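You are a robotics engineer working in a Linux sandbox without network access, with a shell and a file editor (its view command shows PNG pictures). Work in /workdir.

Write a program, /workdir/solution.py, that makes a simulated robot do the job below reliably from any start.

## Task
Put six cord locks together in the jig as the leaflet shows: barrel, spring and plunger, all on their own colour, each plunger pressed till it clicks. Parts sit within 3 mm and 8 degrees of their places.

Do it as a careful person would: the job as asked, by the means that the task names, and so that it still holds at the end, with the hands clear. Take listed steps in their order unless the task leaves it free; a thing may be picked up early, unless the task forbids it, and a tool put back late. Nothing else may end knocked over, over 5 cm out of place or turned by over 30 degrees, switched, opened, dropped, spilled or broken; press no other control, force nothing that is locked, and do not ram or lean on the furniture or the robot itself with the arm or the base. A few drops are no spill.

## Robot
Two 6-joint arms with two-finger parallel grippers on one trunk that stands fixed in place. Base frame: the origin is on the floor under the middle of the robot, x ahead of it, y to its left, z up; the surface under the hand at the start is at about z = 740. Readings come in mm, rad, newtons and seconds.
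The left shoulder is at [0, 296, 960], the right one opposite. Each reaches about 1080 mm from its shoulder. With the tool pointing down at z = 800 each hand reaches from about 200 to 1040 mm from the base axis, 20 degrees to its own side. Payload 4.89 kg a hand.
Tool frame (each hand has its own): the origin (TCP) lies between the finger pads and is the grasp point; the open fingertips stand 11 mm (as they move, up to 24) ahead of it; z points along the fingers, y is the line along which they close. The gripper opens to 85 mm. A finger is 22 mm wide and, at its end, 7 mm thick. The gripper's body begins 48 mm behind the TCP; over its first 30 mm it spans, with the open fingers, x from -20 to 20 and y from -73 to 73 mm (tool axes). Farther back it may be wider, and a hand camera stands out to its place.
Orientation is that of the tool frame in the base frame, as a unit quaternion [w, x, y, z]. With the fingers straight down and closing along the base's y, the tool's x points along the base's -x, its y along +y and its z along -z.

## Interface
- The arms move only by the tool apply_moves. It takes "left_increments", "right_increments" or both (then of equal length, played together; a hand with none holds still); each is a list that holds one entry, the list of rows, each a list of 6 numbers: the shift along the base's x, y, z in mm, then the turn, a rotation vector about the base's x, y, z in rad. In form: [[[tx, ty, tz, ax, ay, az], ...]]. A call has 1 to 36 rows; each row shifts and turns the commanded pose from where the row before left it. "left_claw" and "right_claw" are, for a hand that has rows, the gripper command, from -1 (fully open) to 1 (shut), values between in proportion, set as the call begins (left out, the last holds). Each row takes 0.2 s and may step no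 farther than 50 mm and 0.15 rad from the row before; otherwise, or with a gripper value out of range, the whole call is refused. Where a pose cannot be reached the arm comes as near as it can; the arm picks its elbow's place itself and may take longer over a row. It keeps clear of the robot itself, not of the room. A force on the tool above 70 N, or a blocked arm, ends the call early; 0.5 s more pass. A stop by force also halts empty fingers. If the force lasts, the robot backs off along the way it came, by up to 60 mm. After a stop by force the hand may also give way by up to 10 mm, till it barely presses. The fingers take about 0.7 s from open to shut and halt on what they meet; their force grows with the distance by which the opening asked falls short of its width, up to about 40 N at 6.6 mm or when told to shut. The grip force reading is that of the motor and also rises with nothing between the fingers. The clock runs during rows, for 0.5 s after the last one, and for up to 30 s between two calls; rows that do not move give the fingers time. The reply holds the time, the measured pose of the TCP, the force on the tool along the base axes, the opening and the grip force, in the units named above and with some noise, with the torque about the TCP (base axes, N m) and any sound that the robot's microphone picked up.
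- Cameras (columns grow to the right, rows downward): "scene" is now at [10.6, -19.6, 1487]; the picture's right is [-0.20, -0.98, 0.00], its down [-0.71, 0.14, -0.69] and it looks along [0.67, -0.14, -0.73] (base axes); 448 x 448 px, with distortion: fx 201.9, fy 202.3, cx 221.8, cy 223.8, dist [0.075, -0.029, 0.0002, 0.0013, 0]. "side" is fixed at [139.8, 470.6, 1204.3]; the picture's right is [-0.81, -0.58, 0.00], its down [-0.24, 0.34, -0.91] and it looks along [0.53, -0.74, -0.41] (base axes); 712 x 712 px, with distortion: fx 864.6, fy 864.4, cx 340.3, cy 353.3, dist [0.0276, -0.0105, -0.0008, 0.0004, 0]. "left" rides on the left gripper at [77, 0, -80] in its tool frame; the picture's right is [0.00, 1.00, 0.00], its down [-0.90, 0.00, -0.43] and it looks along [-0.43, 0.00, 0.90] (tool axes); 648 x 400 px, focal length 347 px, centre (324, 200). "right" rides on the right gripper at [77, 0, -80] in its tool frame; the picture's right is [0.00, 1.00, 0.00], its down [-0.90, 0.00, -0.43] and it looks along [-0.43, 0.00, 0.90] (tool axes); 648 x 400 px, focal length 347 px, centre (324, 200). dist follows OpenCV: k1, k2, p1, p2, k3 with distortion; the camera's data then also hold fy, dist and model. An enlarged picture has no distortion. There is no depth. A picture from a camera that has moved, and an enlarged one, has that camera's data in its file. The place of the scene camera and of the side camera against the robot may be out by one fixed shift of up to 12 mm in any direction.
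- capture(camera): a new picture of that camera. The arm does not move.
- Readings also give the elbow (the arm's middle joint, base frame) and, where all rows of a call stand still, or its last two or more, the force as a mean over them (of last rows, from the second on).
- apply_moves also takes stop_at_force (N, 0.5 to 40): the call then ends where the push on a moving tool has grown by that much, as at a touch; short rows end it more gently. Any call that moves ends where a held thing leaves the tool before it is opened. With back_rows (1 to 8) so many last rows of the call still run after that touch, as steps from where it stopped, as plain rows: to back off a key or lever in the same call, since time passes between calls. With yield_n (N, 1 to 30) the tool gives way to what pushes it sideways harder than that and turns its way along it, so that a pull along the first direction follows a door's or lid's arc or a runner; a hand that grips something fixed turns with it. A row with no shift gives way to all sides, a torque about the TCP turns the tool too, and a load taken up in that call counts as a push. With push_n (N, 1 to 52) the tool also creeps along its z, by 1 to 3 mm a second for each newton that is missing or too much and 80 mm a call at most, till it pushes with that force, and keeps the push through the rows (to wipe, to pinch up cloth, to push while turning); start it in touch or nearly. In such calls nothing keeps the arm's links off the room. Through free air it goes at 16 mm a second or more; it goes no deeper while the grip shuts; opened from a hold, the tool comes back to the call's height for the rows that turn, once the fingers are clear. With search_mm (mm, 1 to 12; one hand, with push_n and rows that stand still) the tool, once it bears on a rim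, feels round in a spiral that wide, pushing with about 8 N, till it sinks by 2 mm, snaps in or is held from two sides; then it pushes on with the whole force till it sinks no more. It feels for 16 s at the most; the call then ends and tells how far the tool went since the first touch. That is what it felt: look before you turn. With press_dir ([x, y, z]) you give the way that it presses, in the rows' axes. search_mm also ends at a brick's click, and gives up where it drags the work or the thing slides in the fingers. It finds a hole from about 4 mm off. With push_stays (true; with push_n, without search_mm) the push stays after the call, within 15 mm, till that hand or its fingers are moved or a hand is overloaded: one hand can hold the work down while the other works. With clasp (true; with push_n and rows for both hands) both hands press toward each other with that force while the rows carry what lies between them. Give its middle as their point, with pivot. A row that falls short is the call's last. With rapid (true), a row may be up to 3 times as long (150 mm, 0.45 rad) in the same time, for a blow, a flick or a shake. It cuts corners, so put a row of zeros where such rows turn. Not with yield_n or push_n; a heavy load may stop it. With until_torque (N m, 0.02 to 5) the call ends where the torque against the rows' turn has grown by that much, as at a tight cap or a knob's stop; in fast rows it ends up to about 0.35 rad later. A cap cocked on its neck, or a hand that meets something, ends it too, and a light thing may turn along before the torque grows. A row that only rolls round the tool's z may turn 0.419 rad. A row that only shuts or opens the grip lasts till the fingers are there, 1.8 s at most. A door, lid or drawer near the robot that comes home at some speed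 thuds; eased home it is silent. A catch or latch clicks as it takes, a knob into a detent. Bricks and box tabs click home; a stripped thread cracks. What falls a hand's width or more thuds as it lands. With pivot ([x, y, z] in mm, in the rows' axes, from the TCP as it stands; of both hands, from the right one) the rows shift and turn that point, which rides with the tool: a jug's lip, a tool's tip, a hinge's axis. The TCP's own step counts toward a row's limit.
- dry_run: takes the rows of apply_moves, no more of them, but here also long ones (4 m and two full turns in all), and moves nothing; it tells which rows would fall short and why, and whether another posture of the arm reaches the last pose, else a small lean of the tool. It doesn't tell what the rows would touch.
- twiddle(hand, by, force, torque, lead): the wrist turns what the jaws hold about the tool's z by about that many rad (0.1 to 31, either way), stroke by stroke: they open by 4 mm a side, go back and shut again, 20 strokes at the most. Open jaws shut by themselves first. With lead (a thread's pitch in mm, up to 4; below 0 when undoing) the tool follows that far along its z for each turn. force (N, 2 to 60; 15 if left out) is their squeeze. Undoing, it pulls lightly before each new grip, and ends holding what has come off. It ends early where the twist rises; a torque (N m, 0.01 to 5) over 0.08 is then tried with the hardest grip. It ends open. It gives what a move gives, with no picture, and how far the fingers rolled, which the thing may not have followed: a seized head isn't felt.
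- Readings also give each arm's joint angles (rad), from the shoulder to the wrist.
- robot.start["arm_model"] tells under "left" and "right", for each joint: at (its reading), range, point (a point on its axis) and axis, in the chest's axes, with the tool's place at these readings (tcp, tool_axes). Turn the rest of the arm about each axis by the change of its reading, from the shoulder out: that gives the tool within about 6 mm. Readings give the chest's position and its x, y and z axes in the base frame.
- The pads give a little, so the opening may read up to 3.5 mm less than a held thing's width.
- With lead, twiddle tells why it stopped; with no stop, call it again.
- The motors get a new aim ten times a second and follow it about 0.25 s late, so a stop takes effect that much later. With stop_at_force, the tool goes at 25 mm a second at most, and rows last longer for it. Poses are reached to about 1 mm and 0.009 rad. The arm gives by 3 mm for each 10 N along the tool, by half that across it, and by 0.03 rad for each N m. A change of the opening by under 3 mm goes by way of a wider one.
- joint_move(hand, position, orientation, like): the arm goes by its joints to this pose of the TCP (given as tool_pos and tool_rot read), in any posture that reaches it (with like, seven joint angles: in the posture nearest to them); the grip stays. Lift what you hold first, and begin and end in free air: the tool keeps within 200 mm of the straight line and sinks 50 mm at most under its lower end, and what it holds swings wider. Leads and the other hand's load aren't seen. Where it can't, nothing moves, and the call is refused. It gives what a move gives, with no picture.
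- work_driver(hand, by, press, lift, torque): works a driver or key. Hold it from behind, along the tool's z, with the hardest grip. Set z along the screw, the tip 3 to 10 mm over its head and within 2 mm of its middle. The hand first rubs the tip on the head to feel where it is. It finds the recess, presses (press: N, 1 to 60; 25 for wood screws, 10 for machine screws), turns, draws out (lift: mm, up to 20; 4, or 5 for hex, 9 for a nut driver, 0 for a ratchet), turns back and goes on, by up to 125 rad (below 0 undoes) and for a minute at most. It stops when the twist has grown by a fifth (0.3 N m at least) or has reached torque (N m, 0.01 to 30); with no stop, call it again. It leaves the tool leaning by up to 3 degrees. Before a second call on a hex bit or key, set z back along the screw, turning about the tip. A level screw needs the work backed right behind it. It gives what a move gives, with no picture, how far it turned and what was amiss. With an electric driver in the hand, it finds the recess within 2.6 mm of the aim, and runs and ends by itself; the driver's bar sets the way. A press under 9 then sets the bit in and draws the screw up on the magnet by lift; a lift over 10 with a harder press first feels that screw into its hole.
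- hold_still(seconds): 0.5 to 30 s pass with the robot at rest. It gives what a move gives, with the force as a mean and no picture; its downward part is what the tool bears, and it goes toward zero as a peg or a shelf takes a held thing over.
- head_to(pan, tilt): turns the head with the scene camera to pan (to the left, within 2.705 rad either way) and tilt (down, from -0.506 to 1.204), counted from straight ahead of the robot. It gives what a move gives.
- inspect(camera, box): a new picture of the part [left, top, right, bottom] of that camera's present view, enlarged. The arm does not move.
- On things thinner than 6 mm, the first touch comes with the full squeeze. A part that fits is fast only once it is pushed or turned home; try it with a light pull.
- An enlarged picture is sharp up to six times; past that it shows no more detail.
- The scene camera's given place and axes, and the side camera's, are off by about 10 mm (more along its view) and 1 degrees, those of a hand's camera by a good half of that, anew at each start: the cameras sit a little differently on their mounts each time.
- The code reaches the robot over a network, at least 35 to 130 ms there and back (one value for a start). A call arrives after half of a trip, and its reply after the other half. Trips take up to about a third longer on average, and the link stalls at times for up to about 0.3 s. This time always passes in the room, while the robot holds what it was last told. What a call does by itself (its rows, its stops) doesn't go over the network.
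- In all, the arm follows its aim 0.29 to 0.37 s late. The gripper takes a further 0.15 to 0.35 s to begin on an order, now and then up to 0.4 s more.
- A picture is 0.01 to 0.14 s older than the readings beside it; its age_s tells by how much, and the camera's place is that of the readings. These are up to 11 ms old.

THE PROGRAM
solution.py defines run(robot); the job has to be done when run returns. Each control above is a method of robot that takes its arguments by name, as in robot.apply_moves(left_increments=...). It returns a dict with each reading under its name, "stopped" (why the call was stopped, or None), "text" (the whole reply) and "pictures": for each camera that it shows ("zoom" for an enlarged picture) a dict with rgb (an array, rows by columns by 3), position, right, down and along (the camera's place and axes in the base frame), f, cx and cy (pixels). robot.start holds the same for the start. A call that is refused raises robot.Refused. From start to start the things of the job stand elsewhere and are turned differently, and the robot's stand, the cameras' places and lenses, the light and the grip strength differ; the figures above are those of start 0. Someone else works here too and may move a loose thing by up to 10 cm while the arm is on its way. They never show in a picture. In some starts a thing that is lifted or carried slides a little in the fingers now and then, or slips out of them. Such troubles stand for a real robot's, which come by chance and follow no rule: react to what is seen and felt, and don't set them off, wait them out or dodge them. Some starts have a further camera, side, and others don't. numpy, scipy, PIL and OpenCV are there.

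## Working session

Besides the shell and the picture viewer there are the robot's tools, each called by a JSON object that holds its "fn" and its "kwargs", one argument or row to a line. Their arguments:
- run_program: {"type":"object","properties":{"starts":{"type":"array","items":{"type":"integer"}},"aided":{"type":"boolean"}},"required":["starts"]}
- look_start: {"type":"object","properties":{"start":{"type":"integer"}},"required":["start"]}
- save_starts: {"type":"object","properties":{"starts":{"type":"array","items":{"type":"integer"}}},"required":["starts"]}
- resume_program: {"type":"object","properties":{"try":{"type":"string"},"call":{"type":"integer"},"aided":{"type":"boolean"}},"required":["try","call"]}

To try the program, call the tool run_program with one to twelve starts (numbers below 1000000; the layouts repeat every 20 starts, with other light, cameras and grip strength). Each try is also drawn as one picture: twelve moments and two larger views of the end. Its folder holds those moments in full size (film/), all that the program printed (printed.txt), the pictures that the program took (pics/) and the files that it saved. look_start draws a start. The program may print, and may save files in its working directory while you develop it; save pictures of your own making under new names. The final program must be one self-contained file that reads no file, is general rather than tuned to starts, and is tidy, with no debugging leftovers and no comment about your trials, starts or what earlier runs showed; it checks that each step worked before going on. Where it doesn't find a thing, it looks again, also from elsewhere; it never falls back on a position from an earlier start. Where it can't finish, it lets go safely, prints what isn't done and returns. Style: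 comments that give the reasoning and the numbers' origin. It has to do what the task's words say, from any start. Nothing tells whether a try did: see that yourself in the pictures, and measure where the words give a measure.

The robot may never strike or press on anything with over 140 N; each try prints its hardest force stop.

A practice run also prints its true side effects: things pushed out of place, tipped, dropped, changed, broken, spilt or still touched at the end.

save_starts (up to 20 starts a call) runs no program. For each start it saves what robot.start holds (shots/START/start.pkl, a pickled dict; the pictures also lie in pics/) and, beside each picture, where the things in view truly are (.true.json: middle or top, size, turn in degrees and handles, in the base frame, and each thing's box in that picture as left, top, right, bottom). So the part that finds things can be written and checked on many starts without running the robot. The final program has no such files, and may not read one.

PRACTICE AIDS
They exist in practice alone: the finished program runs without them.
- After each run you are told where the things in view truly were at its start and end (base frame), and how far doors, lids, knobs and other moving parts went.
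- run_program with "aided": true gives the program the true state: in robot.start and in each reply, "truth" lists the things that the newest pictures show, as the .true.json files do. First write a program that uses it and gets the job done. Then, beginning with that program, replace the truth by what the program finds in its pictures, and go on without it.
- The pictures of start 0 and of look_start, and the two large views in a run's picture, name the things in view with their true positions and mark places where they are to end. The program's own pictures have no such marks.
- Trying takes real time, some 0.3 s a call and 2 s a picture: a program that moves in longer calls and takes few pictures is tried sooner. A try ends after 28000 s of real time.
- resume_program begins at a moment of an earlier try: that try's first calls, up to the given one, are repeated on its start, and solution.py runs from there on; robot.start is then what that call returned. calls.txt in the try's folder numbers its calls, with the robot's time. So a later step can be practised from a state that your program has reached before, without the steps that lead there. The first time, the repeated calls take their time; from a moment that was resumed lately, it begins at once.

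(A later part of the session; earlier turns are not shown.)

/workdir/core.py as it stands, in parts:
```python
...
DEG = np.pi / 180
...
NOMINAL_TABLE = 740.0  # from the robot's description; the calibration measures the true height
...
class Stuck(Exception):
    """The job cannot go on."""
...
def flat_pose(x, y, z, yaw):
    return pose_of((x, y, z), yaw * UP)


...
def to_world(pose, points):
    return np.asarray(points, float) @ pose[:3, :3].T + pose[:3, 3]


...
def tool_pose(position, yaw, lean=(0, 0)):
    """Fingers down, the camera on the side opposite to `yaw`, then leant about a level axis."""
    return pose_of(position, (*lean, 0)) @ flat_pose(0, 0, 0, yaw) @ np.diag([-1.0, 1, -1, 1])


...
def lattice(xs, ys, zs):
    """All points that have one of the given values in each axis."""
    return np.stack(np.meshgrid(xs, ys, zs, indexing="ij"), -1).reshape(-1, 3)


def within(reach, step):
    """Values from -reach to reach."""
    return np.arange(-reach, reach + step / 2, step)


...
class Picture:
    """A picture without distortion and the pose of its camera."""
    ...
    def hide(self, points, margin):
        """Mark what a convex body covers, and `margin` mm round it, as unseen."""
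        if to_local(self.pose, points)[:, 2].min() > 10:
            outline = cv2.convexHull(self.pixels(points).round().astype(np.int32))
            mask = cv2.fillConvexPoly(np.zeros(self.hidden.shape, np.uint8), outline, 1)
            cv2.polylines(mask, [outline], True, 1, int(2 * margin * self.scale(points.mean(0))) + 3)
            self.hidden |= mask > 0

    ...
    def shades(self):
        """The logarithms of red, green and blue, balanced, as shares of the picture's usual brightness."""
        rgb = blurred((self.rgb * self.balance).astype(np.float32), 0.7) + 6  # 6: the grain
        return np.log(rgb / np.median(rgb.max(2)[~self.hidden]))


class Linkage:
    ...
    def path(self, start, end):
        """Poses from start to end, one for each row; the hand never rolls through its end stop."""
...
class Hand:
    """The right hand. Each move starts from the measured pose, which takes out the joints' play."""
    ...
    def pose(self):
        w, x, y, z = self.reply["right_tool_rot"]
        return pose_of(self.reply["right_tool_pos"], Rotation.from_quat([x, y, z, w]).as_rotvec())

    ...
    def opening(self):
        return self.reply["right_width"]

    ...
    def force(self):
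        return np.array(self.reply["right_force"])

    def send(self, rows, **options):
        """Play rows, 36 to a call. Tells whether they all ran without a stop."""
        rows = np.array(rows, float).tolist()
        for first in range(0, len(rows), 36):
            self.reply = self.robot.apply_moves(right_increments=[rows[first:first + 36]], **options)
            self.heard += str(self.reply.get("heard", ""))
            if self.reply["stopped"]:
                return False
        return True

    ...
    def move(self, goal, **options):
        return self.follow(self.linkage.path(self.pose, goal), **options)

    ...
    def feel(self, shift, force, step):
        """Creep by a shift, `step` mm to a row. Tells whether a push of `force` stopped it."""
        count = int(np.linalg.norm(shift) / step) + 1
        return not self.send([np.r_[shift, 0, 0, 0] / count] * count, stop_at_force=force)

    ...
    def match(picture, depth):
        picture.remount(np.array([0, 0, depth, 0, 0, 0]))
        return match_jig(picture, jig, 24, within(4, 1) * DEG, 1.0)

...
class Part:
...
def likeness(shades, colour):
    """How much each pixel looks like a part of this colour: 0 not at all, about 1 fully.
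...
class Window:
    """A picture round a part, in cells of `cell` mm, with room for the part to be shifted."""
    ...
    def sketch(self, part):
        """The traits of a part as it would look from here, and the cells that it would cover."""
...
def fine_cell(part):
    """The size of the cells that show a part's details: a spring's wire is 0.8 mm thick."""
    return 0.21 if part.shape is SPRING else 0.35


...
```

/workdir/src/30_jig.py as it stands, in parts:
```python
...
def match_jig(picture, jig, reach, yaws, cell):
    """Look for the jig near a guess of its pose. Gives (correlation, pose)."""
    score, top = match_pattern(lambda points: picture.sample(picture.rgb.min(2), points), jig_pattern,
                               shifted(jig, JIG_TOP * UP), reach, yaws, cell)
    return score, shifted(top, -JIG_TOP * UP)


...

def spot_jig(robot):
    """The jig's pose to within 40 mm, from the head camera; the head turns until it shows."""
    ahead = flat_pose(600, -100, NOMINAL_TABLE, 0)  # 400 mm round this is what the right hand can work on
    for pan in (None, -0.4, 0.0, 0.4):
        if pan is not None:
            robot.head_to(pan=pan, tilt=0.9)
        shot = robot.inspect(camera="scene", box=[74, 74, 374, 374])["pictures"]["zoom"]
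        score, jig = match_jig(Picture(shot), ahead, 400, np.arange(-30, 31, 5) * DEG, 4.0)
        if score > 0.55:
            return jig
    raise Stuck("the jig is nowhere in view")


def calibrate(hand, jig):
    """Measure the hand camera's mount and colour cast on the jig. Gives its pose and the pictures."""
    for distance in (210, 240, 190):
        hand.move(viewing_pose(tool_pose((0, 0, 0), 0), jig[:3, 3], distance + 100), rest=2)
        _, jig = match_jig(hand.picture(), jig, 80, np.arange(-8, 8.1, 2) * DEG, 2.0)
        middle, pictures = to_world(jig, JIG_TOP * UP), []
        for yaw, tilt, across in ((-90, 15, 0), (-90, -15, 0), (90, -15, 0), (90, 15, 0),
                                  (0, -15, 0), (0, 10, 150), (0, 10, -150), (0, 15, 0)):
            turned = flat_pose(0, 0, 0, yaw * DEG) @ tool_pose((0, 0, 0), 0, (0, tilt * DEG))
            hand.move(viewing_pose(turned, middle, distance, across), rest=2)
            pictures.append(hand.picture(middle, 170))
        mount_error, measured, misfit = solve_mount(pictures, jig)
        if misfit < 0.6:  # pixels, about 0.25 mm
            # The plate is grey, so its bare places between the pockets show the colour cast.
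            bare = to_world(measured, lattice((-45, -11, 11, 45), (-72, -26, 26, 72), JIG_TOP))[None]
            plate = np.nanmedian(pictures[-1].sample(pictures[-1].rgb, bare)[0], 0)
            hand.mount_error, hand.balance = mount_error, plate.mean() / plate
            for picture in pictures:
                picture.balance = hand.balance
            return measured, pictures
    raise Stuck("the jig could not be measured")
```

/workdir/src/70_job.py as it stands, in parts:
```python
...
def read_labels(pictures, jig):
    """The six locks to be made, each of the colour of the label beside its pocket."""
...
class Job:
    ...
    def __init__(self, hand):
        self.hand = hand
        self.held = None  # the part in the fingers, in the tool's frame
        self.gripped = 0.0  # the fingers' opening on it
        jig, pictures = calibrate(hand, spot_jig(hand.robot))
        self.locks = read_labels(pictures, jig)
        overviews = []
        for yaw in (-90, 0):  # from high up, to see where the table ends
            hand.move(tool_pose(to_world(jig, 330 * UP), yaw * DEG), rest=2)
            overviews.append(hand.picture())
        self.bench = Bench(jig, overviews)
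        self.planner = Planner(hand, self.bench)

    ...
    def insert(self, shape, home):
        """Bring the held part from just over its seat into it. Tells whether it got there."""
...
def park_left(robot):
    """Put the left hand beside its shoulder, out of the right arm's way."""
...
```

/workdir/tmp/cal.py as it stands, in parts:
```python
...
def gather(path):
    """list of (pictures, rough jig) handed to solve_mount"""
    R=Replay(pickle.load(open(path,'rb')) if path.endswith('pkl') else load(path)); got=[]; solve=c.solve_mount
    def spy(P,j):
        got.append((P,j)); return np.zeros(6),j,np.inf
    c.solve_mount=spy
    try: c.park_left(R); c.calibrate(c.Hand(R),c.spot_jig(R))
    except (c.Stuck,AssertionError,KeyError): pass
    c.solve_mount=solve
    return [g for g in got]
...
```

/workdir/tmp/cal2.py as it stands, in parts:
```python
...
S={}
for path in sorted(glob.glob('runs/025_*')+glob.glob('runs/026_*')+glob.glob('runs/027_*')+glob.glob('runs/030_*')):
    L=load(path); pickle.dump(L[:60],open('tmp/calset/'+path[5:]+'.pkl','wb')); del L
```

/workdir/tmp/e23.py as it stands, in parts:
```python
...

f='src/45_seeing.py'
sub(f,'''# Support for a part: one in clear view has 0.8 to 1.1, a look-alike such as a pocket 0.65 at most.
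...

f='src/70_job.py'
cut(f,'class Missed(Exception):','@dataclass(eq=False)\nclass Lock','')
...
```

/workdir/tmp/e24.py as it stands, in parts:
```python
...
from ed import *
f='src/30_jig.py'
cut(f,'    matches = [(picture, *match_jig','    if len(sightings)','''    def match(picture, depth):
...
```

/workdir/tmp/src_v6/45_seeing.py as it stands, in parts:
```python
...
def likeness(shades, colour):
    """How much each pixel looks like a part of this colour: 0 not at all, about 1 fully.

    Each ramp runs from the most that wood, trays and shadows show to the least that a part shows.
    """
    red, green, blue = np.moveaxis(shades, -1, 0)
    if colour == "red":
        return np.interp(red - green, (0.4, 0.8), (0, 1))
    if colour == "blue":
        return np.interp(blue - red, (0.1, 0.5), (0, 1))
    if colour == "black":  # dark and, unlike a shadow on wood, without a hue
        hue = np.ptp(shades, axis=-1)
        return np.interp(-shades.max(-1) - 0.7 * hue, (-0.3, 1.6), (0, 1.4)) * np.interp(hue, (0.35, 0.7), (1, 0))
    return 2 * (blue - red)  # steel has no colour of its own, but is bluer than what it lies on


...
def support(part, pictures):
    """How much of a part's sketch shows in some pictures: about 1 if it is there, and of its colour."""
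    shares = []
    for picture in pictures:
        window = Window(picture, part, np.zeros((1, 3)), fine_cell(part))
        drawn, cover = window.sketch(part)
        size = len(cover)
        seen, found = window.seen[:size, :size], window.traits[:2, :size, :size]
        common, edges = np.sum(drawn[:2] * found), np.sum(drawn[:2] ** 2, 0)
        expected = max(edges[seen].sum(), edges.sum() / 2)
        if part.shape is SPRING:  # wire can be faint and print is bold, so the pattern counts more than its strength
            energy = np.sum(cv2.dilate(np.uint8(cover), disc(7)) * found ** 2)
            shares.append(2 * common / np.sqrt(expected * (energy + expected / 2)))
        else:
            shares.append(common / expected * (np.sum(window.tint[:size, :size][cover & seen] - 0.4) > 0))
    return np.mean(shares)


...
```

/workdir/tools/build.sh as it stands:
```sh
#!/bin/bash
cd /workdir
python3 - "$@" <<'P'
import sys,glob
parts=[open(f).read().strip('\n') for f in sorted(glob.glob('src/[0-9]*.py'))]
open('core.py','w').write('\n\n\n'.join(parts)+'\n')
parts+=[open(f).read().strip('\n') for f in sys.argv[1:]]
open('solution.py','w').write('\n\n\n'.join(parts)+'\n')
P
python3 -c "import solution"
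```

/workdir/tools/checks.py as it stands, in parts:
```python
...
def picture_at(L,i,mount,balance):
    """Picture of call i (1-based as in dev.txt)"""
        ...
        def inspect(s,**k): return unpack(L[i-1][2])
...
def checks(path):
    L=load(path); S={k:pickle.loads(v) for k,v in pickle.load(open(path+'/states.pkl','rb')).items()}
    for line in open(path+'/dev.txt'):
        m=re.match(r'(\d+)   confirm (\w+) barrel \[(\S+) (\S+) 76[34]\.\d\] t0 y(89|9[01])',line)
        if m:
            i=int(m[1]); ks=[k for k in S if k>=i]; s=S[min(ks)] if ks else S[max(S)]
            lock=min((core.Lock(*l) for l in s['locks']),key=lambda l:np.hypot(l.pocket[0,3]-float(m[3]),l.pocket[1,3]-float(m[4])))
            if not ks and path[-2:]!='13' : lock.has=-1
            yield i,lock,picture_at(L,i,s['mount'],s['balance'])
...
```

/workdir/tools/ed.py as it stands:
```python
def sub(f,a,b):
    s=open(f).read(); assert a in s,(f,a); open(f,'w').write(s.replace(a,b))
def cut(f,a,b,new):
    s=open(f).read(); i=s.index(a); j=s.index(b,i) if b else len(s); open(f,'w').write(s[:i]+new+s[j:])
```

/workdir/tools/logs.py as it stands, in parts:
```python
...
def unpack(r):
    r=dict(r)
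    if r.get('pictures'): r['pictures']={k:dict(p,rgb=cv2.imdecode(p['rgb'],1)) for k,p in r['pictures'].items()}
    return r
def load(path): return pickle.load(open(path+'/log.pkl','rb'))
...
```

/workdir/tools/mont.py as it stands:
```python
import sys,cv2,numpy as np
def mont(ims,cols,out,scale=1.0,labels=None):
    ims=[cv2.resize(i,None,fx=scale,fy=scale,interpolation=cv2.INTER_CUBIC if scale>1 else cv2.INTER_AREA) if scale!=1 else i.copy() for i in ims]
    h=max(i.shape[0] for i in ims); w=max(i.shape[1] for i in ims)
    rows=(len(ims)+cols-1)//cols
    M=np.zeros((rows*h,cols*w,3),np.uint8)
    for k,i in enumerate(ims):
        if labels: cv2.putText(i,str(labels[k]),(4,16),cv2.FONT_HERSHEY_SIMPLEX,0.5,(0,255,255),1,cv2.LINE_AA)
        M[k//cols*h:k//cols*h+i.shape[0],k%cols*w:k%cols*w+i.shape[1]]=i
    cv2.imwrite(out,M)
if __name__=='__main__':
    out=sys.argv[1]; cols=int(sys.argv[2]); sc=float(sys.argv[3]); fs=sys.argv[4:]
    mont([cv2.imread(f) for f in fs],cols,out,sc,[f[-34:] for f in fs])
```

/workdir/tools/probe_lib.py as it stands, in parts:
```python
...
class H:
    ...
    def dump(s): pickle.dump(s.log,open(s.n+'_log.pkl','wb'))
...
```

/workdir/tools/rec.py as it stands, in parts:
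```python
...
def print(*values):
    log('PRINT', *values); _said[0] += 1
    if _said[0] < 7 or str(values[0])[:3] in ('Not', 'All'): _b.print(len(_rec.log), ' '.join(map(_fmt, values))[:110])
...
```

View /workdir/tmp/m.png

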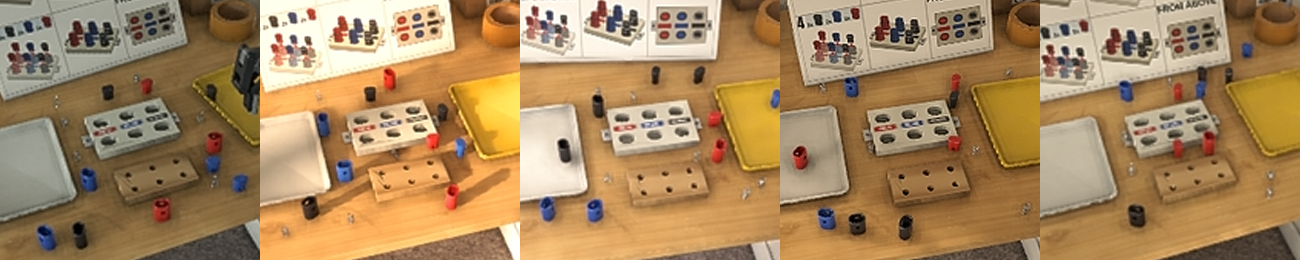

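```bash
cd /workdir; cat > tmp/e25.py <<'E'
import sys; sys.path.insert(0,'tools')
from ed import *
f='src/30_jig.py'
cut(f,'def spot_jig','def calibrate','''def distant_views(hand):
    """Pictures of the bench, as long as more are asked for: one from the head, then from the raised hand."""
    yield Picture(hand.robot.inspect(camera="scene", box=[74, 74, 374, 374])["pictures"]["zoom"])
    for x, y in ((480, -200), (600, -200), (480, 50)):
        hand.move(tool_pose((x, y, NOMINAL_TABLE + 350), 0), rest=2)
        yield hand.picture()


def spot_jig(hand):
    """The jig's pose to within 40 mm."""
    ahead = flat_pose(600, -100, NOMINAL_TABLE, 0)  # 400 mm round this is what the right hand can work on
    for picture in distant_views(hand):
        score, jig = match_jig(picture, ahead, 400, within(30, 5) * DEG, 4.0)
        if score > 0.55:  # a tray or the leaflet's drawing correlates by about 0.4
            return jig
    raise Stuck("the jig is nowhere in view")


''')
sub('src/70_job.py','spot_jig(hand.robot)','spot_jig(hand)')
sub('tmp/cal.py','c.calibrate(c.Hand(R),c.spot_jig(R))','h=c.Hand(R); c.calibrate(h,c.spot_jig(h))')
E
python3 tmp/e25.py
cat > tmp/x7.py <<'E'
def _probe(robot):
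    park_left(robot); hand = Hand(robot); ahead = flat_pose(600, -100, NOMINAL_TABLE, 0); out = []
    for P in distant_views(hand):
        s, j = match_jig(P, ahead, 400, within(30, 5) * DEG, 4.0)
        P.hide(to_world(j, lattice((-60, 60), (-85, 85), 16)), 0)
        out.append('%.2f/%.2f(%d,%d)%s' % (s, match_jig(P, ahead, 400, within(30, 5) * DEG, 4.0)[0], *j[:2, 3], hand.reply.get('stopped') or ''))
        if len(out) == 2: first = j
    jig, P = calibrate(hand, first)
    _b.print(*out, jig[:3, 3].round(1), [l.colour for l in read_labels(P, jig)][::2])
_run = _probe
E
tools/build.sh tools/rec.py tmp/x7.py; grep -n -B9 -A3 "PRINT Looking" runs/030_start216/dev.txt | cut -c1-150 | grep -v "examine"; grep -n -B6 "PRINT Looking" runs/030_start214/dev.txt | cut -c1-150;  grep -A14 "PRINT Looking" runs/030_start214/dev.txt | grep "black\|stock" | cut -c1-150
```

```text
32-175   slide 0.00
33-177   insert True [0.4 -0.2 -0.2] [0.2 1.2 0.3] 19.80 
34-181   confirm black barrel [668.8 -232.1 763.5] t0 y90.0 -> [0.6 -0.1 0.0] 1.05
35-181   into nothing 0.00
36-181 pick black barrel [817.3 39.7 757.5] t0 y124.0 lean [0.0 -0.0] hold [0.0 0.0 27.2] 20.00 34.00 to black barrel [720.8 -232.1 763.5] t0 y90.0
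37-184   confirm black barrel [817.3 39.7 757.5] t0 y124.0 -> [-0.6 0.0 0.0] 0.92
38-188   held [0.8 0.0 26.2] 20.40
39-196   slide 0.00
40-198   insert False [0.2 0.7 6.3] [-2.7 0.4 -1.0] 20.40 
41:198 PRINT Looking again, as the black barrel does not go into its place.
43-212   confirm black barrel [668.8 -232.1 763.5] t0 y90.0 -> [0.2 -0.3 0.0] 1.03
44-212   into nothing 0.00
--
67-297 pick red barrel [646.8 55.8 761.7] t0 y13.0 lean [0.0 -0.0] hold [0.0 0.0 27.2] 20.00 34.00 to red barrel [668.9 -128.1 763.5] t0 y90.0
68-300   confirm red barrel [646.8 55.8 761.7] t0 y13.0 -> [0.0 -0.3 0.0] 1.03
69-304   held [-0.6 0.0 27.3] 20.10
70-310   slide 0.00
71-311   insert True [-0.4 -0.2 0.4] [0.5 -0.3 0.6] 20.10 
72-315   confirm red barrel [668.9 -128.1 763.5] t0 y90.0 -> [-0.5 -0.3 0.0] 1.01
73-315   into nothing 0.00
74-315 pick red barrel [839.8 86.6 757.5] t0 y17.0 lean [4.4 -14.3] hold [-4.8 0.0 29.2] 20.00 34.00 to red barrel [604.8 -290.0 757.5] t0 y17.0
75-318   confirm red barrel [839.8 86.6 757.5] t0 y17.0 -> [-0.2 -0.6 0.0] 0.95
76:323 PRINT Looking again, as the red barrel is not in the fingers.
77-327   confirm black barrel [668.8 -232.1 763.5] t0 y90.0 -> [0.1 -0.5 0.0] 0.96
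78-327   into nothing 0.00
79-329   confirm black barrel [720.8 -232.1 763.5] t0 y90.0 -> [-0.6 -0.5 0.0] 0.99
38-182 pick black barrel [471.5 8.8 758.1] t0 y92.0 lean [0.0 -0.0] hold [-0.0 0.0 27.2] 20.00 34.00 to black barrel [670.7 -332.3 764.1] t0 y90.0
39-185   confirm black barrel [471.5 8.8 758.1] t0 y92.0 -> [-0.1 -0.1 0.0] 1.00
40-189   held [0.3 0.0 27.9] 20.20
41-196   slide 2.50
42-196 PRINT The black barrel has slid in the fingers and is taken afresh.
43-207 examine black [435.2 -371.5 754.5] -> None 0.48
44:207 PRINT Looking again, as a part is not where it was put down.
210   confirm black barrel [618.7 -332.3 764.1] t0 y90.0 -> [-0.1 0.2 0.0] 1.04
239 examine black [432.6 -370.2 754.1] -> black barrel [434.1 -372.0 758.1] t0 y88.5 0.96
239 stock [] 17 boxes 3
239 pick black barrel [434.1 -372.0 758.1] t0 y88.5 lean [0.0 -0.0] hold [0.0 0.0 27.2] 20.00 34.00 to black barrel [670.7 -332.3 764.1] t0 y90.0
242   confirm black barrel [434.1 -372.0 758.1] t0 y88.5 -> [0.6 -0.1 0.0] 0.95
256   confirm black barrel [670.7 -332.3 764.1] t0 y90.0 -> [-0.1 -0.1 0.0] 1.07
```

{"fn": "run_program", "kwargs": {
  "starts": [229,11,6],
  "aided": true
}}

```text
start 229: the program ran to its end; ended at 41 s after 26 calls; force stops 0; side effects: none; picture: runs/031_start229/film.png
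truly, at the start (base frame, mm): lock barrel middle [538.0, -236.0, 758.0], turned 154.0 degrees; barrel spring middle [869.0, -60.0, 750.0], turned 65.0 degrees; lock barrel middle [776.0, -56.0, 758.0], turned 171.0 degrees; barrel spring middle [719.0, -231.0, 751.0], turned 46.0 degrees; lock barrel middle [580.0, 0.0, 758.0], turned -60.0 degrees; barrel spring middle [547.0, -62.0, 750.0], turned -37.0 degrees; lock barrel middle [873.0, -209.0, 758.0], turned 20.0 degrees; barrel spring middle [549.0, 48.0, 750.0], turned -71.0 degrees; lock barrel middle [646.0, -73.0, 758.0], turned -98.0 degrees; barrel spring middle [673.0, -172.0, 745.0], turned 103.0 degrees; lock barrel middle [789.0, 162.0, 758.0], turned 34.0 degrees; barrel spring middle [773.0, -231.0, 751.0], turned 25.0 degrees; oval plunger middle [679.0, -244.0, 754.0], turned 86.0 degrees; oval plunger middle [567.0, -399.0, 754.0], turned -29.0 degrees; oval plunger middle [842.0, -161.0, 754.0], turned 79.0 degrees; oval plunger middle [547.0, -443.0, 754.0], turned -82.0 degrees
truly, at the end (base frame, mm): lock barrel middle [538.0, -236.0, 758.0], turned 154.0 degrees; barrel spring middle [869.0, -60.0, 750.0], turned 65.0 degrees; lock barrel middle [776.0, -56.0, 758.0], turned 171.0 degrees; barrel spring middle [719.0, -231.0, 751.0], turned 46.0 degrees; lock barrel middle [580.0, 0.0, 758.0], turned -60.0 degrees; barrel spring middle [547.0, -62.0, 750.0], turned -37.0 degrees; lock barrel middle [873.0, -209.0, 758.0], turned 20.0 degrees; barrel spring middle [549.0, 48.0, 750.0], turned -71.0 degrees; lock barrel middle [646.0, -73.0, 758.0], turned -98.0 degrees; barrel spring middle [673.0, -172.0, 745.0], turned 103.0 degrees; lock barrel middle [789.0, 162.0, 758.0],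 turned 34.0 degrees; barrel spring middle [773.0, -231.0, 751.0], turned 25.0 degrees; oval plunger middle [679.0, -244.0, 754.0], turned 86.0 degrees; oval plunger middle [567.0, -399.0, 754.0], turned -29.0 degrees; oval plunger middle [842.0, -161.0, 754.0], turned 79.0 degrees; oval plunger middle [547.0, -443.0, 754.0], turned -82.0 degrees
0.81/0.39(740,-176) 0.67/0.33(756,-176) 0.67/0.34(748,-180) 0.34/0.34(664,32) [ 745.  -180.1  740.1] ['black', 'blue', 'red']

start 11: the program ran to its end; ended at 41 s after 26 calls; force stops 0; side effects: none; picture: runs/031_start11/film.png
truly, at the start (base frame, mm): lock barrel middle [225.0, -187.0, 758.0], turned -120.0 degrees; barrel spring middle [407.0, -101.0, 750.0], turned -160.0 degrees; lock barrel middle [226.0, -49.0, 758.0], turned -173.0 degrees; barrel spring middle [531.0, -213.0, 750.0], turned 37.0 degrees; lock barrel middle [458.0, -85.0, 758.0], turned 43.0 degrees; barrel spring middle [475.0, -277.0, 756.0], turned -28.0 degrees; lock barrel middle [579.0, -203.0, 758.0], turned 80.0 degrees; barrel spring middle [270.0, -392.0, 750.0], turned 87.0 degrees; lock barrel middle [569.0, -268.0, 758.0], turned -99.0 degrees; barrel spring middle [416.0, -337.0, 750.0], turned 61.0 degrees; lock barrel middle [366.0, -25.0, 762.0], turned 26.0 degrees; barrel spring middle [311.0, -128.0, 750.0], turned -100.0 degrees; oval plunger middle [552.0, -106.0, 754.0], turned -13.0 degrees; oval plunger middle [592.0, -513.0, 754.0], turned 138.0 degrees; oval plunger middle [569.0, -578.0, 754.0], turned -80.0 degrees; oval plunger middle [336.0, -337.0, 754.0], turned 172.0 degrees
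truly, at the end (base frame, mm): lock barrel middle [225.0, -187.0, 758.0], turned -120.0 degrees; barrel spring middle [407.0, -101.0, 750.0], turned -160.0 degrees; lock barrel middle [226.0, -49.0, 758.0], turned -173.0 degrees; barrel spring middle [531.0, -213.0, 750.0], turned 37.0 degrees; lock barrel middle [458.0, -85.0, 758.0], turned 43.0 degrees; barrel spring middle [475.0, -277.0, 756.0], turned -28.0 degrees; lock barrel middle [579.0, -203.0, 758.0], turned 80.0 degrees; barrel spring middle [270.0, -392.0, 750.0], turned 87.0 degrees; lock barrel middle [569.0, -268.0, 758.0], turned -99.0 degrees; barrel spring middle [416.0, -337.0, 750.0], turned 61.0 degrees; lock barrel middle [366.0, -25.0, 762.0], turned 26.0 degrees; barrel spring middle [311.0, -128.0, 750.0], turned -100.0 degrees; oval plunger middle [552.0, -106.0, 754.0], turned -13.0 degrees; oval plunger middle [592.0, -513.0, 754.0], turned 138.0 degrees; oval plunger middle [569.0, -578.0, 754.0], turned -80.0 degrees; oval plunger middle [336.0, -337.0, 754.0], turned 172.0 degrees
0.76/0.39(436,-212) 0.79/0.41(452,-228) 0.31/0.29(604,120) 0.75/0.40(452,-228) [ 444.8 -230.   740. ] ['black', 'blue', 'red']

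start 6: the program ran to its end; ended at 43 s after 26 calls; force stops 0; side effects: none; picture: runs/031_start6/film.png
truly, at the start (base frame, mm): lock barrel middle [847.0, 16.0, 758.0], turned 22.0 degrees; barrel spring middle [872.0, -290.0, 750.0], turned 112.0 degrees; lock barrel middle [661.0, -166.0, 758.0], turned 57.0 degrees; barrel spring middle [527.0, -231.0, 750.0], turned 114.0 degrees; lock barrel middle [676.0, -107.0, 762.0], turned 150.0 degrees; barrel spring middle [841.0, -192.0, 750.0], turned -152.0 degrees; lock barrel middle [608.0, 72.0, 758.0], turned 167.0 degrees; barrel spring middle [706.0, -384.0, 750.0], turned 38.0 degrees; lock barrel middle [677.0, -319.0, 758.0], turned -10.0 degrees; barrel spring middle [827.0, -360.0, 750.0], turned 177.0 degrees; lock barrel middle [823.0, 66.0, 758.0], turned -10.0 degrees; barrel spring middle [592.0, -411.0, 750.0], turned 49.0 degrees; oval plunger middle [802.0, -453.0, 758.0], turned -149.0 degrees; oval plunger middle [576.0, -518.0, 754.0], turned 105.0 degrees; oval plunger middle [727.0, -518.0, 758.0], turned -154.0 degrees; oval plunger middle [865.0, -549.0, 754.0], turned 140.0 degrees
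truly, at the end (base frame, mm): lock barrel middle [847.0, 16.0, 758.0], turned 22.0 degrees; barrel spring middle [872.0, -290.0, 750.0], turned 112.0 degrees; lock barrel middle [661.0, -166.0, 758.0], turned 57.0 degrees; barrel spring middle [527.0, -231.0, 750.0], turned 114.0 degrees; lock barrel middle [676.0, -107.0, 762.0], turned 150.0 degrees; barrel spring middle [841.0, -192.0, 750.0], turned -152.0 degrees; lock barrel middle [608.0, 72.0, 758.0], turned 167.0 degrees; barrel spring middle [706.0, -384.0, 750.0], turned 38.0 degrees; lock barrel middle [677.0, -319.0, 758.0], turned -10.0 degrees; barrel spring middle [827.0, -360.0, 750.0], turned 177.0 degrees; lock barrel middle [823.0, 66.0, 758.0], turned -10.0 degrees; barrel spring middle [592.0, -411.0, 750.0], turned 49.0 degrees; oval plunger middle [802.0, -453.0, 758.0], turned -149.0 degrees; oval plunger middle [576.0, -518.0, 754.0], turned 105.0 degrees; oval plunger middle [727.0, -518.0, 758.0], turned -154.0 degrees; oval plunger middle [865.0, -549.0, 754.0], turned 140.0 degrees
0.79/0.38(744,-276) 0.74/0.40(752,-276) 0.74/0.39(748,-276) 0.58/0.36(752,-280) [ 745.  -279.9  740.3] ['black', 'blue', 'red']
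```

```bash
cd /workdir; cat > tmp/t31.py <<'E'
import sys; sys.path.insert(0,'tools')
from logs import *
def pics(path,a,b):
    L=load(path); out=[]
    for i in range(a,b+1):
        n,k,r=L[i-1]
        if n=='inspect':
            im=cv2.cvtColor(unpack(r)['pictures']['zoom']['rgb'],cv2.COLOR_RGB2BGR); im=cv2.resize(im,None,fx=.5,fy=.5,interpolation=cv2.INTER_AREA); cv2.putText(im,'%s:%d'%(path[-3:],i),(3,14),0,.5,(255,255,255),1); out.append(im)
        elif '216' in path and i>187 and i<200: print(i,np.array(r['right_tool_pos']),r['right_width'],r['right_force'],k.get('stop_at_force'),len(k['right_increments'][0]))
    return out
A=pics('runs/030_start216',184,198); B=pics('runs/030_start214',204,207); C=pics('runs/030_start214',236,239)
ims=(A+[A[0]*0]*4)[:4]+B+C
cv2.imwrite('tmp/m.png',np.vstack([np.hstack(ims[:4]),np.hstack(ims[4:8])]))
E
python3 tmp/t31.py; grep " jig " runs/030_start216/dev.txt runs/030_start214/dev.txt; sed -n 42p runs/030_start216/dev.txt
```

```text
188 [817.1  39.  783.7] 20.4 [-0.1, -1.3, 1.0] None 1
190 [813.8  38.9 852.9] 20.4 [0.5, -0.7, 0.2] None 2
191 [ 725.5 -231.8  851.2] 20.4 [0.7, 0.1, 0.8] None 11
192 [ 718.5 -233.7  804.2] 20.4 [-0.1, -0.6, -0.2] 4 10
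193 [ 719.8 -233.9  804.7] 20.4 [-0.4, 0.5, 0.0] None 1
194 [ 720.  -233.   805.4] 20.4 [0.0, 0.7, -0.5] None 1
195 [ 721.2 -233.2  804.2] 20.4 [0.2, -0.2, 0.3] None 1
197 [ 721.3 -232.3  798.1] 20.4 [-0.8, 0.6, 0.0] 10 24
198 [ 721.  -232.2  796. ] 20.4 [-2.7, 0.4, -1.0] 20 18
runs/030_start216/dev.txt:21 jig [694.8 -180.1 739.5] -0.04 [3.2 -0.1 6.2] [0.1 0.1 0.2]
runs/030_start214/dev.txt:21 jig [644.7 -280.3 740.1] -0.03 [-0.3 -1.9 -12.8] [-0.4 -0.5 -0.2]
209 examine black [794.0 -79.5 757.8] -> black barrel [793.9 -79.7 757.5] t0 y92.0 0.96
```

View /workdir/tmp/m.png

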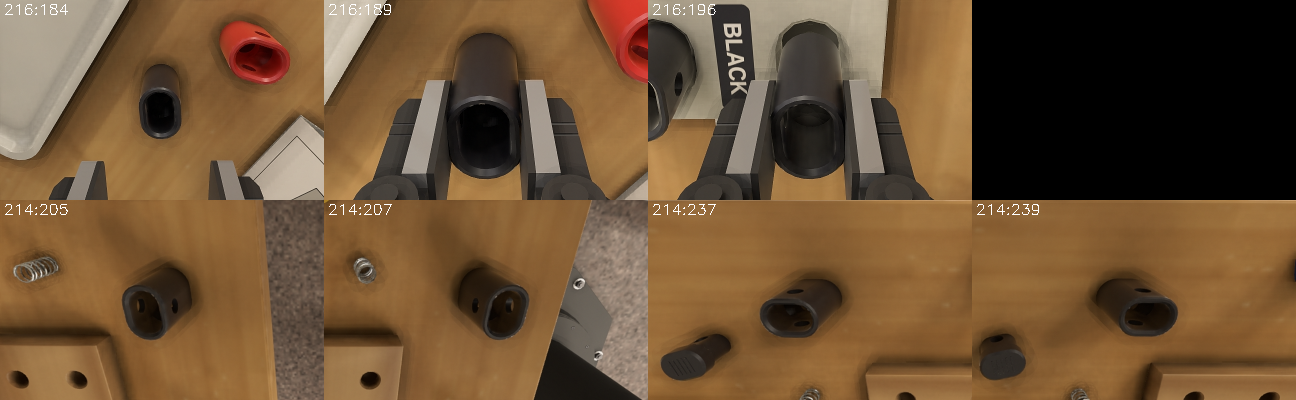

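```bash
cd /workdir; tools/build.sh tools/rec.py; cat > tmp/t32.py <<'E'
import sys; sys.path.insert(0,'tools')
from checks import *
import core as c
sh={x.name:x for x in c.STEPS}
def cut_out(part,P):
    w=c.Window(P,part,np.zeros((1,3)),c.fine_cell(part)); _,cover=w.sketch(part); n=len(cover)
    m=cover&w.seen[:n,:n]
    ij=np.argwhere(m)[::7]; px=((ij[:,::-1]-w.half)/w.zoom+w.centre).round().astype(int).clip(0,(647,399))
    return P.shades[px[:,1],px[:,0]].astype(np.float16)
out=[]
for path in sorted(glob.glob('runs/027_*')+glob.glob('runs/030_*')+glob.glob('runs/025_*'))[int(sys.argv[1])::2]:
    S=pickle.load(open(path+'/states.pkl','rb'))
    if not S: continue
    L=load(path); s=pickle.loads(list(S.values())[0])
    for line in open(path+'/dev.txt'):
        m=re.match(r'(\d+) (examine .*->|  confirm) (red|blue|black) (\w+) \[(\S+) (\S+) (\S+)\] t0 y(\S+)',line)
        if m and '-> None' not in line:
            i=int(m[1]); part=c.Part(sh[m[4]],m[3],c.flat_pose(*map(float,m.group(5,6,7)),float(m[8])*c.DEG))
            idx=[j for j in range(i,i-8,-1) if L[j-1][0]=='inspect'][:2 if 'exam' in m[2] else 1]
            if L[idx[0]-1][0]!='inspect': continue
            for j in idx: out.append((path[5:],j,m[3],m[4],m[2][:4],cut_out(part,picture_at(L,j,s['mount'],s['balance']))))
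    if '214' in path:
        part=c.Part(c.BARREL,'black',c.flat_pose(434.1,-372,758.1,88.5*c.DEG))
        for j in (205,207): out.append((path[5:],j,'black','barrel','miss',cut_out(part,picture_at(L,j,s['mount'],s['balance']))))
    del L
pickle.dump(out,open('tmp/tint%s.pkl'%sys.argv[1],'wb'))
E
python3 tmp/t32.py 0 & python3 tmp/t32.py 1; wait
cat > tmp/t33.py <<'E'
import sys; sys.path.insert(0,'tools')
from logs import *
import core as c
D=pickle.load(open('tmp/tint0.pkl','rb'))+pickle.load(open('tmp/tint1.pkl','rb'))
for true in c.COLOURS:
    E=[d for d in D if d[2]==true and len(d[5])>20]
    for col in c.COLOURS:
        v=np.array([c.likeness(d[5].astype(float),col).mean() for d in E]); o=np.argsort(v)
        print(true,'as',col,len(v),np.percentile(v,(0,1,5,50,95,99,100)))
        if true==col=='black':
            for k in o[:6]: print('   ',E[k][:5],round(v[k],2),np.median(E[k][5].astype(float),0))
E
python3 tmp/t33.py
```

```text
red as red 809 [0.63 0.73 0.76 0.94 0.96 0.97 0.97]
red as blue 809 [0. 0. 0. 0. 0. 0. 0.]
red as black 809 [0.   0.   0.   0.   0.07 0.08 0.12]
blue as red 831 [0. 0. 0. 0. 0. 0. 0.]
blue as blue 831 [0.77 0.83 0.87 0.93 0.98 0.98 0.99]
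blue as black 831 [0.   0.01 0.01 0.04 0.11 0.16 0.22]
black as red 805 [0. 0. 0. 0. 0. 0. 0.]
black as blue 805 [0.   0.   0.   0.01 0.05 0.1  0.14]
black as black 805 [0.33 0.47 0.61 0.82 1.09 1.14 1.16]
    ('030_start214', 207, 'black', 'barrel', 'miss') 0.33 [-1.13 -1.34 -1.67]
    ('030_start214', 242, 'black', 'barrel', '  co') 0.43 [-1.02 -1.19 -1.47]
    ('030_start214', 239, 'black', 'barrel', 'exam') 0.45 [-1.08 -1.28 -1.53]
    ('027_start210', 259, 'black', 'barrel', 'exam') 0.46 [-1.22 -1.4  -1.67]
    ('025_start116', 164, 'black', 'barrel', 'exam') 0.46 [-1.16 -1.35 -1.59]
    ('027_start204', 147, 'black', 'plunger', 'exam') 0.46 [-0.92 -0.95 -1.  ]
```

```bash
cd /workdir; cat > tmp/t34.py <<'E'
import sys; sys.path.insert(0,'tools')
from logs import *
import core as c
D=pickle.load(open('tmp/tint0.pkl','rb'))+pickle.load(open('tmp/tint1.pkl','rb'))
def lk(s,a,b,k=0.7):
    hue=np.ptp(s,axis=-1); return np.interp(-s.max(-1)-k*hue,(-0.3,1.6),(0,1.4))*np.interp(hue,(a,b),(1,0))
for a,b in ((.35,.7),(.45,.75),(.45,.8),(.5,.8),(.5,.9)):
    print(a,b,*[np.percentile([lk(d[5].astype(float),a,b).mean() for d in D if d[2]==t and len(d[5])>20],p) for t,p in (('black',(0,.3,1,5)),('blue',(95,99,100)),('red',(99,100)))])
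# wood and shadows in survey pictures
from checks import picture_at
for path in ('runs/030_start214','runs/027_start209','runs/027_start210'):
    L=load(path); s=pickle.loads(list(pickle.load(open(path+'/states.pkl','rb')).values())[0])
    idx=[i+1 for i,(n,_,_) in enumerate(L[:60]) if n=='capture'][4:14]
    S=np.array([picture_at(L,i,s['mount'],s['balance']).shades[:280] for i in idx]); print(path,[round(float((lk(S,a,b)>.4).mean()*100),2) for a,b in ((.35,.7),(.45,.8),(.5,.9))])
E
python3 tmp/t34.py
```

```text
0.35 0.7 [0.33 0.45 0.47 0.61] [0.11 0.16 0.22] [0.08 0.12]
0.45 0.75 [0.39 0.5  0.53 0.64] [0.14 0.17 0.27] [0.1  0.13]
0.45 0.8 [0.42 0.51 0.55 0.65] [0.14 0.18 0.28] [0.1  0.14]
0.5 0.8 [0.45 0.52 0.56 0.66] [0.15 0.19 0.3 ] [0.1  0.14]
0.5 0.9 [0.5  0.53 0.59 0.67] [0.16 0.2  0.31] [0.11 0.14]
runs/030_start214 [5.78, 5.97, 6.11]
runs/027_start209 [6.68, 7.15, 7.68]
runs/027_start210 [6.12, 6.39, 6.59]
```

```bash
cd /workdir; python3 - <<'E'
import sys; sys.path.insert(0,'tools')
from ed import *
f='src/45_seeing.py'
sub(f,"np.interp(hue, (0.35, 0.7), (1, 0))","np.interp(hue, (0.45, 0.8), (1, 0))")
sub(f,"# dark and, unlike a shadow on wood, without a hue","# dark and, though the wood's glow tints it, with less hue than a shadow on wood")
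sub(f,"""        else:
            shares.append(common / expected * (np.sum(window.tint[:size, :size][cover & seen] - 0.4) > 0))""",
"""        else:  # 0.35 lies between a blue part in the shade and a black one in warm light
            shares.append(common / expected * (np.sum(window.tint[:size, :size][cover & seen] - 0.35) > 0))""")
E
tools/build.sh; cp -r src tmp/src_v7; awk 'length>120' solution.py; grep -n "open(\|pickle\|truth\|print(" solution.py; wc -l solution.py
```

```text
1588:            print(f"The {grasp.part} has slid in the fingers and is taken afresh.")
1659:                print(f"Looking again, as {mishap}.")
1687:        print(f"Nothing is done: {reason}.")
1693:            print(f"Stopped: {reason}.")
1695:    print("Not done: " + ", ".join(lacking) + "." if lacking else "All six cord locks are put together.")
1695 solution.py
```

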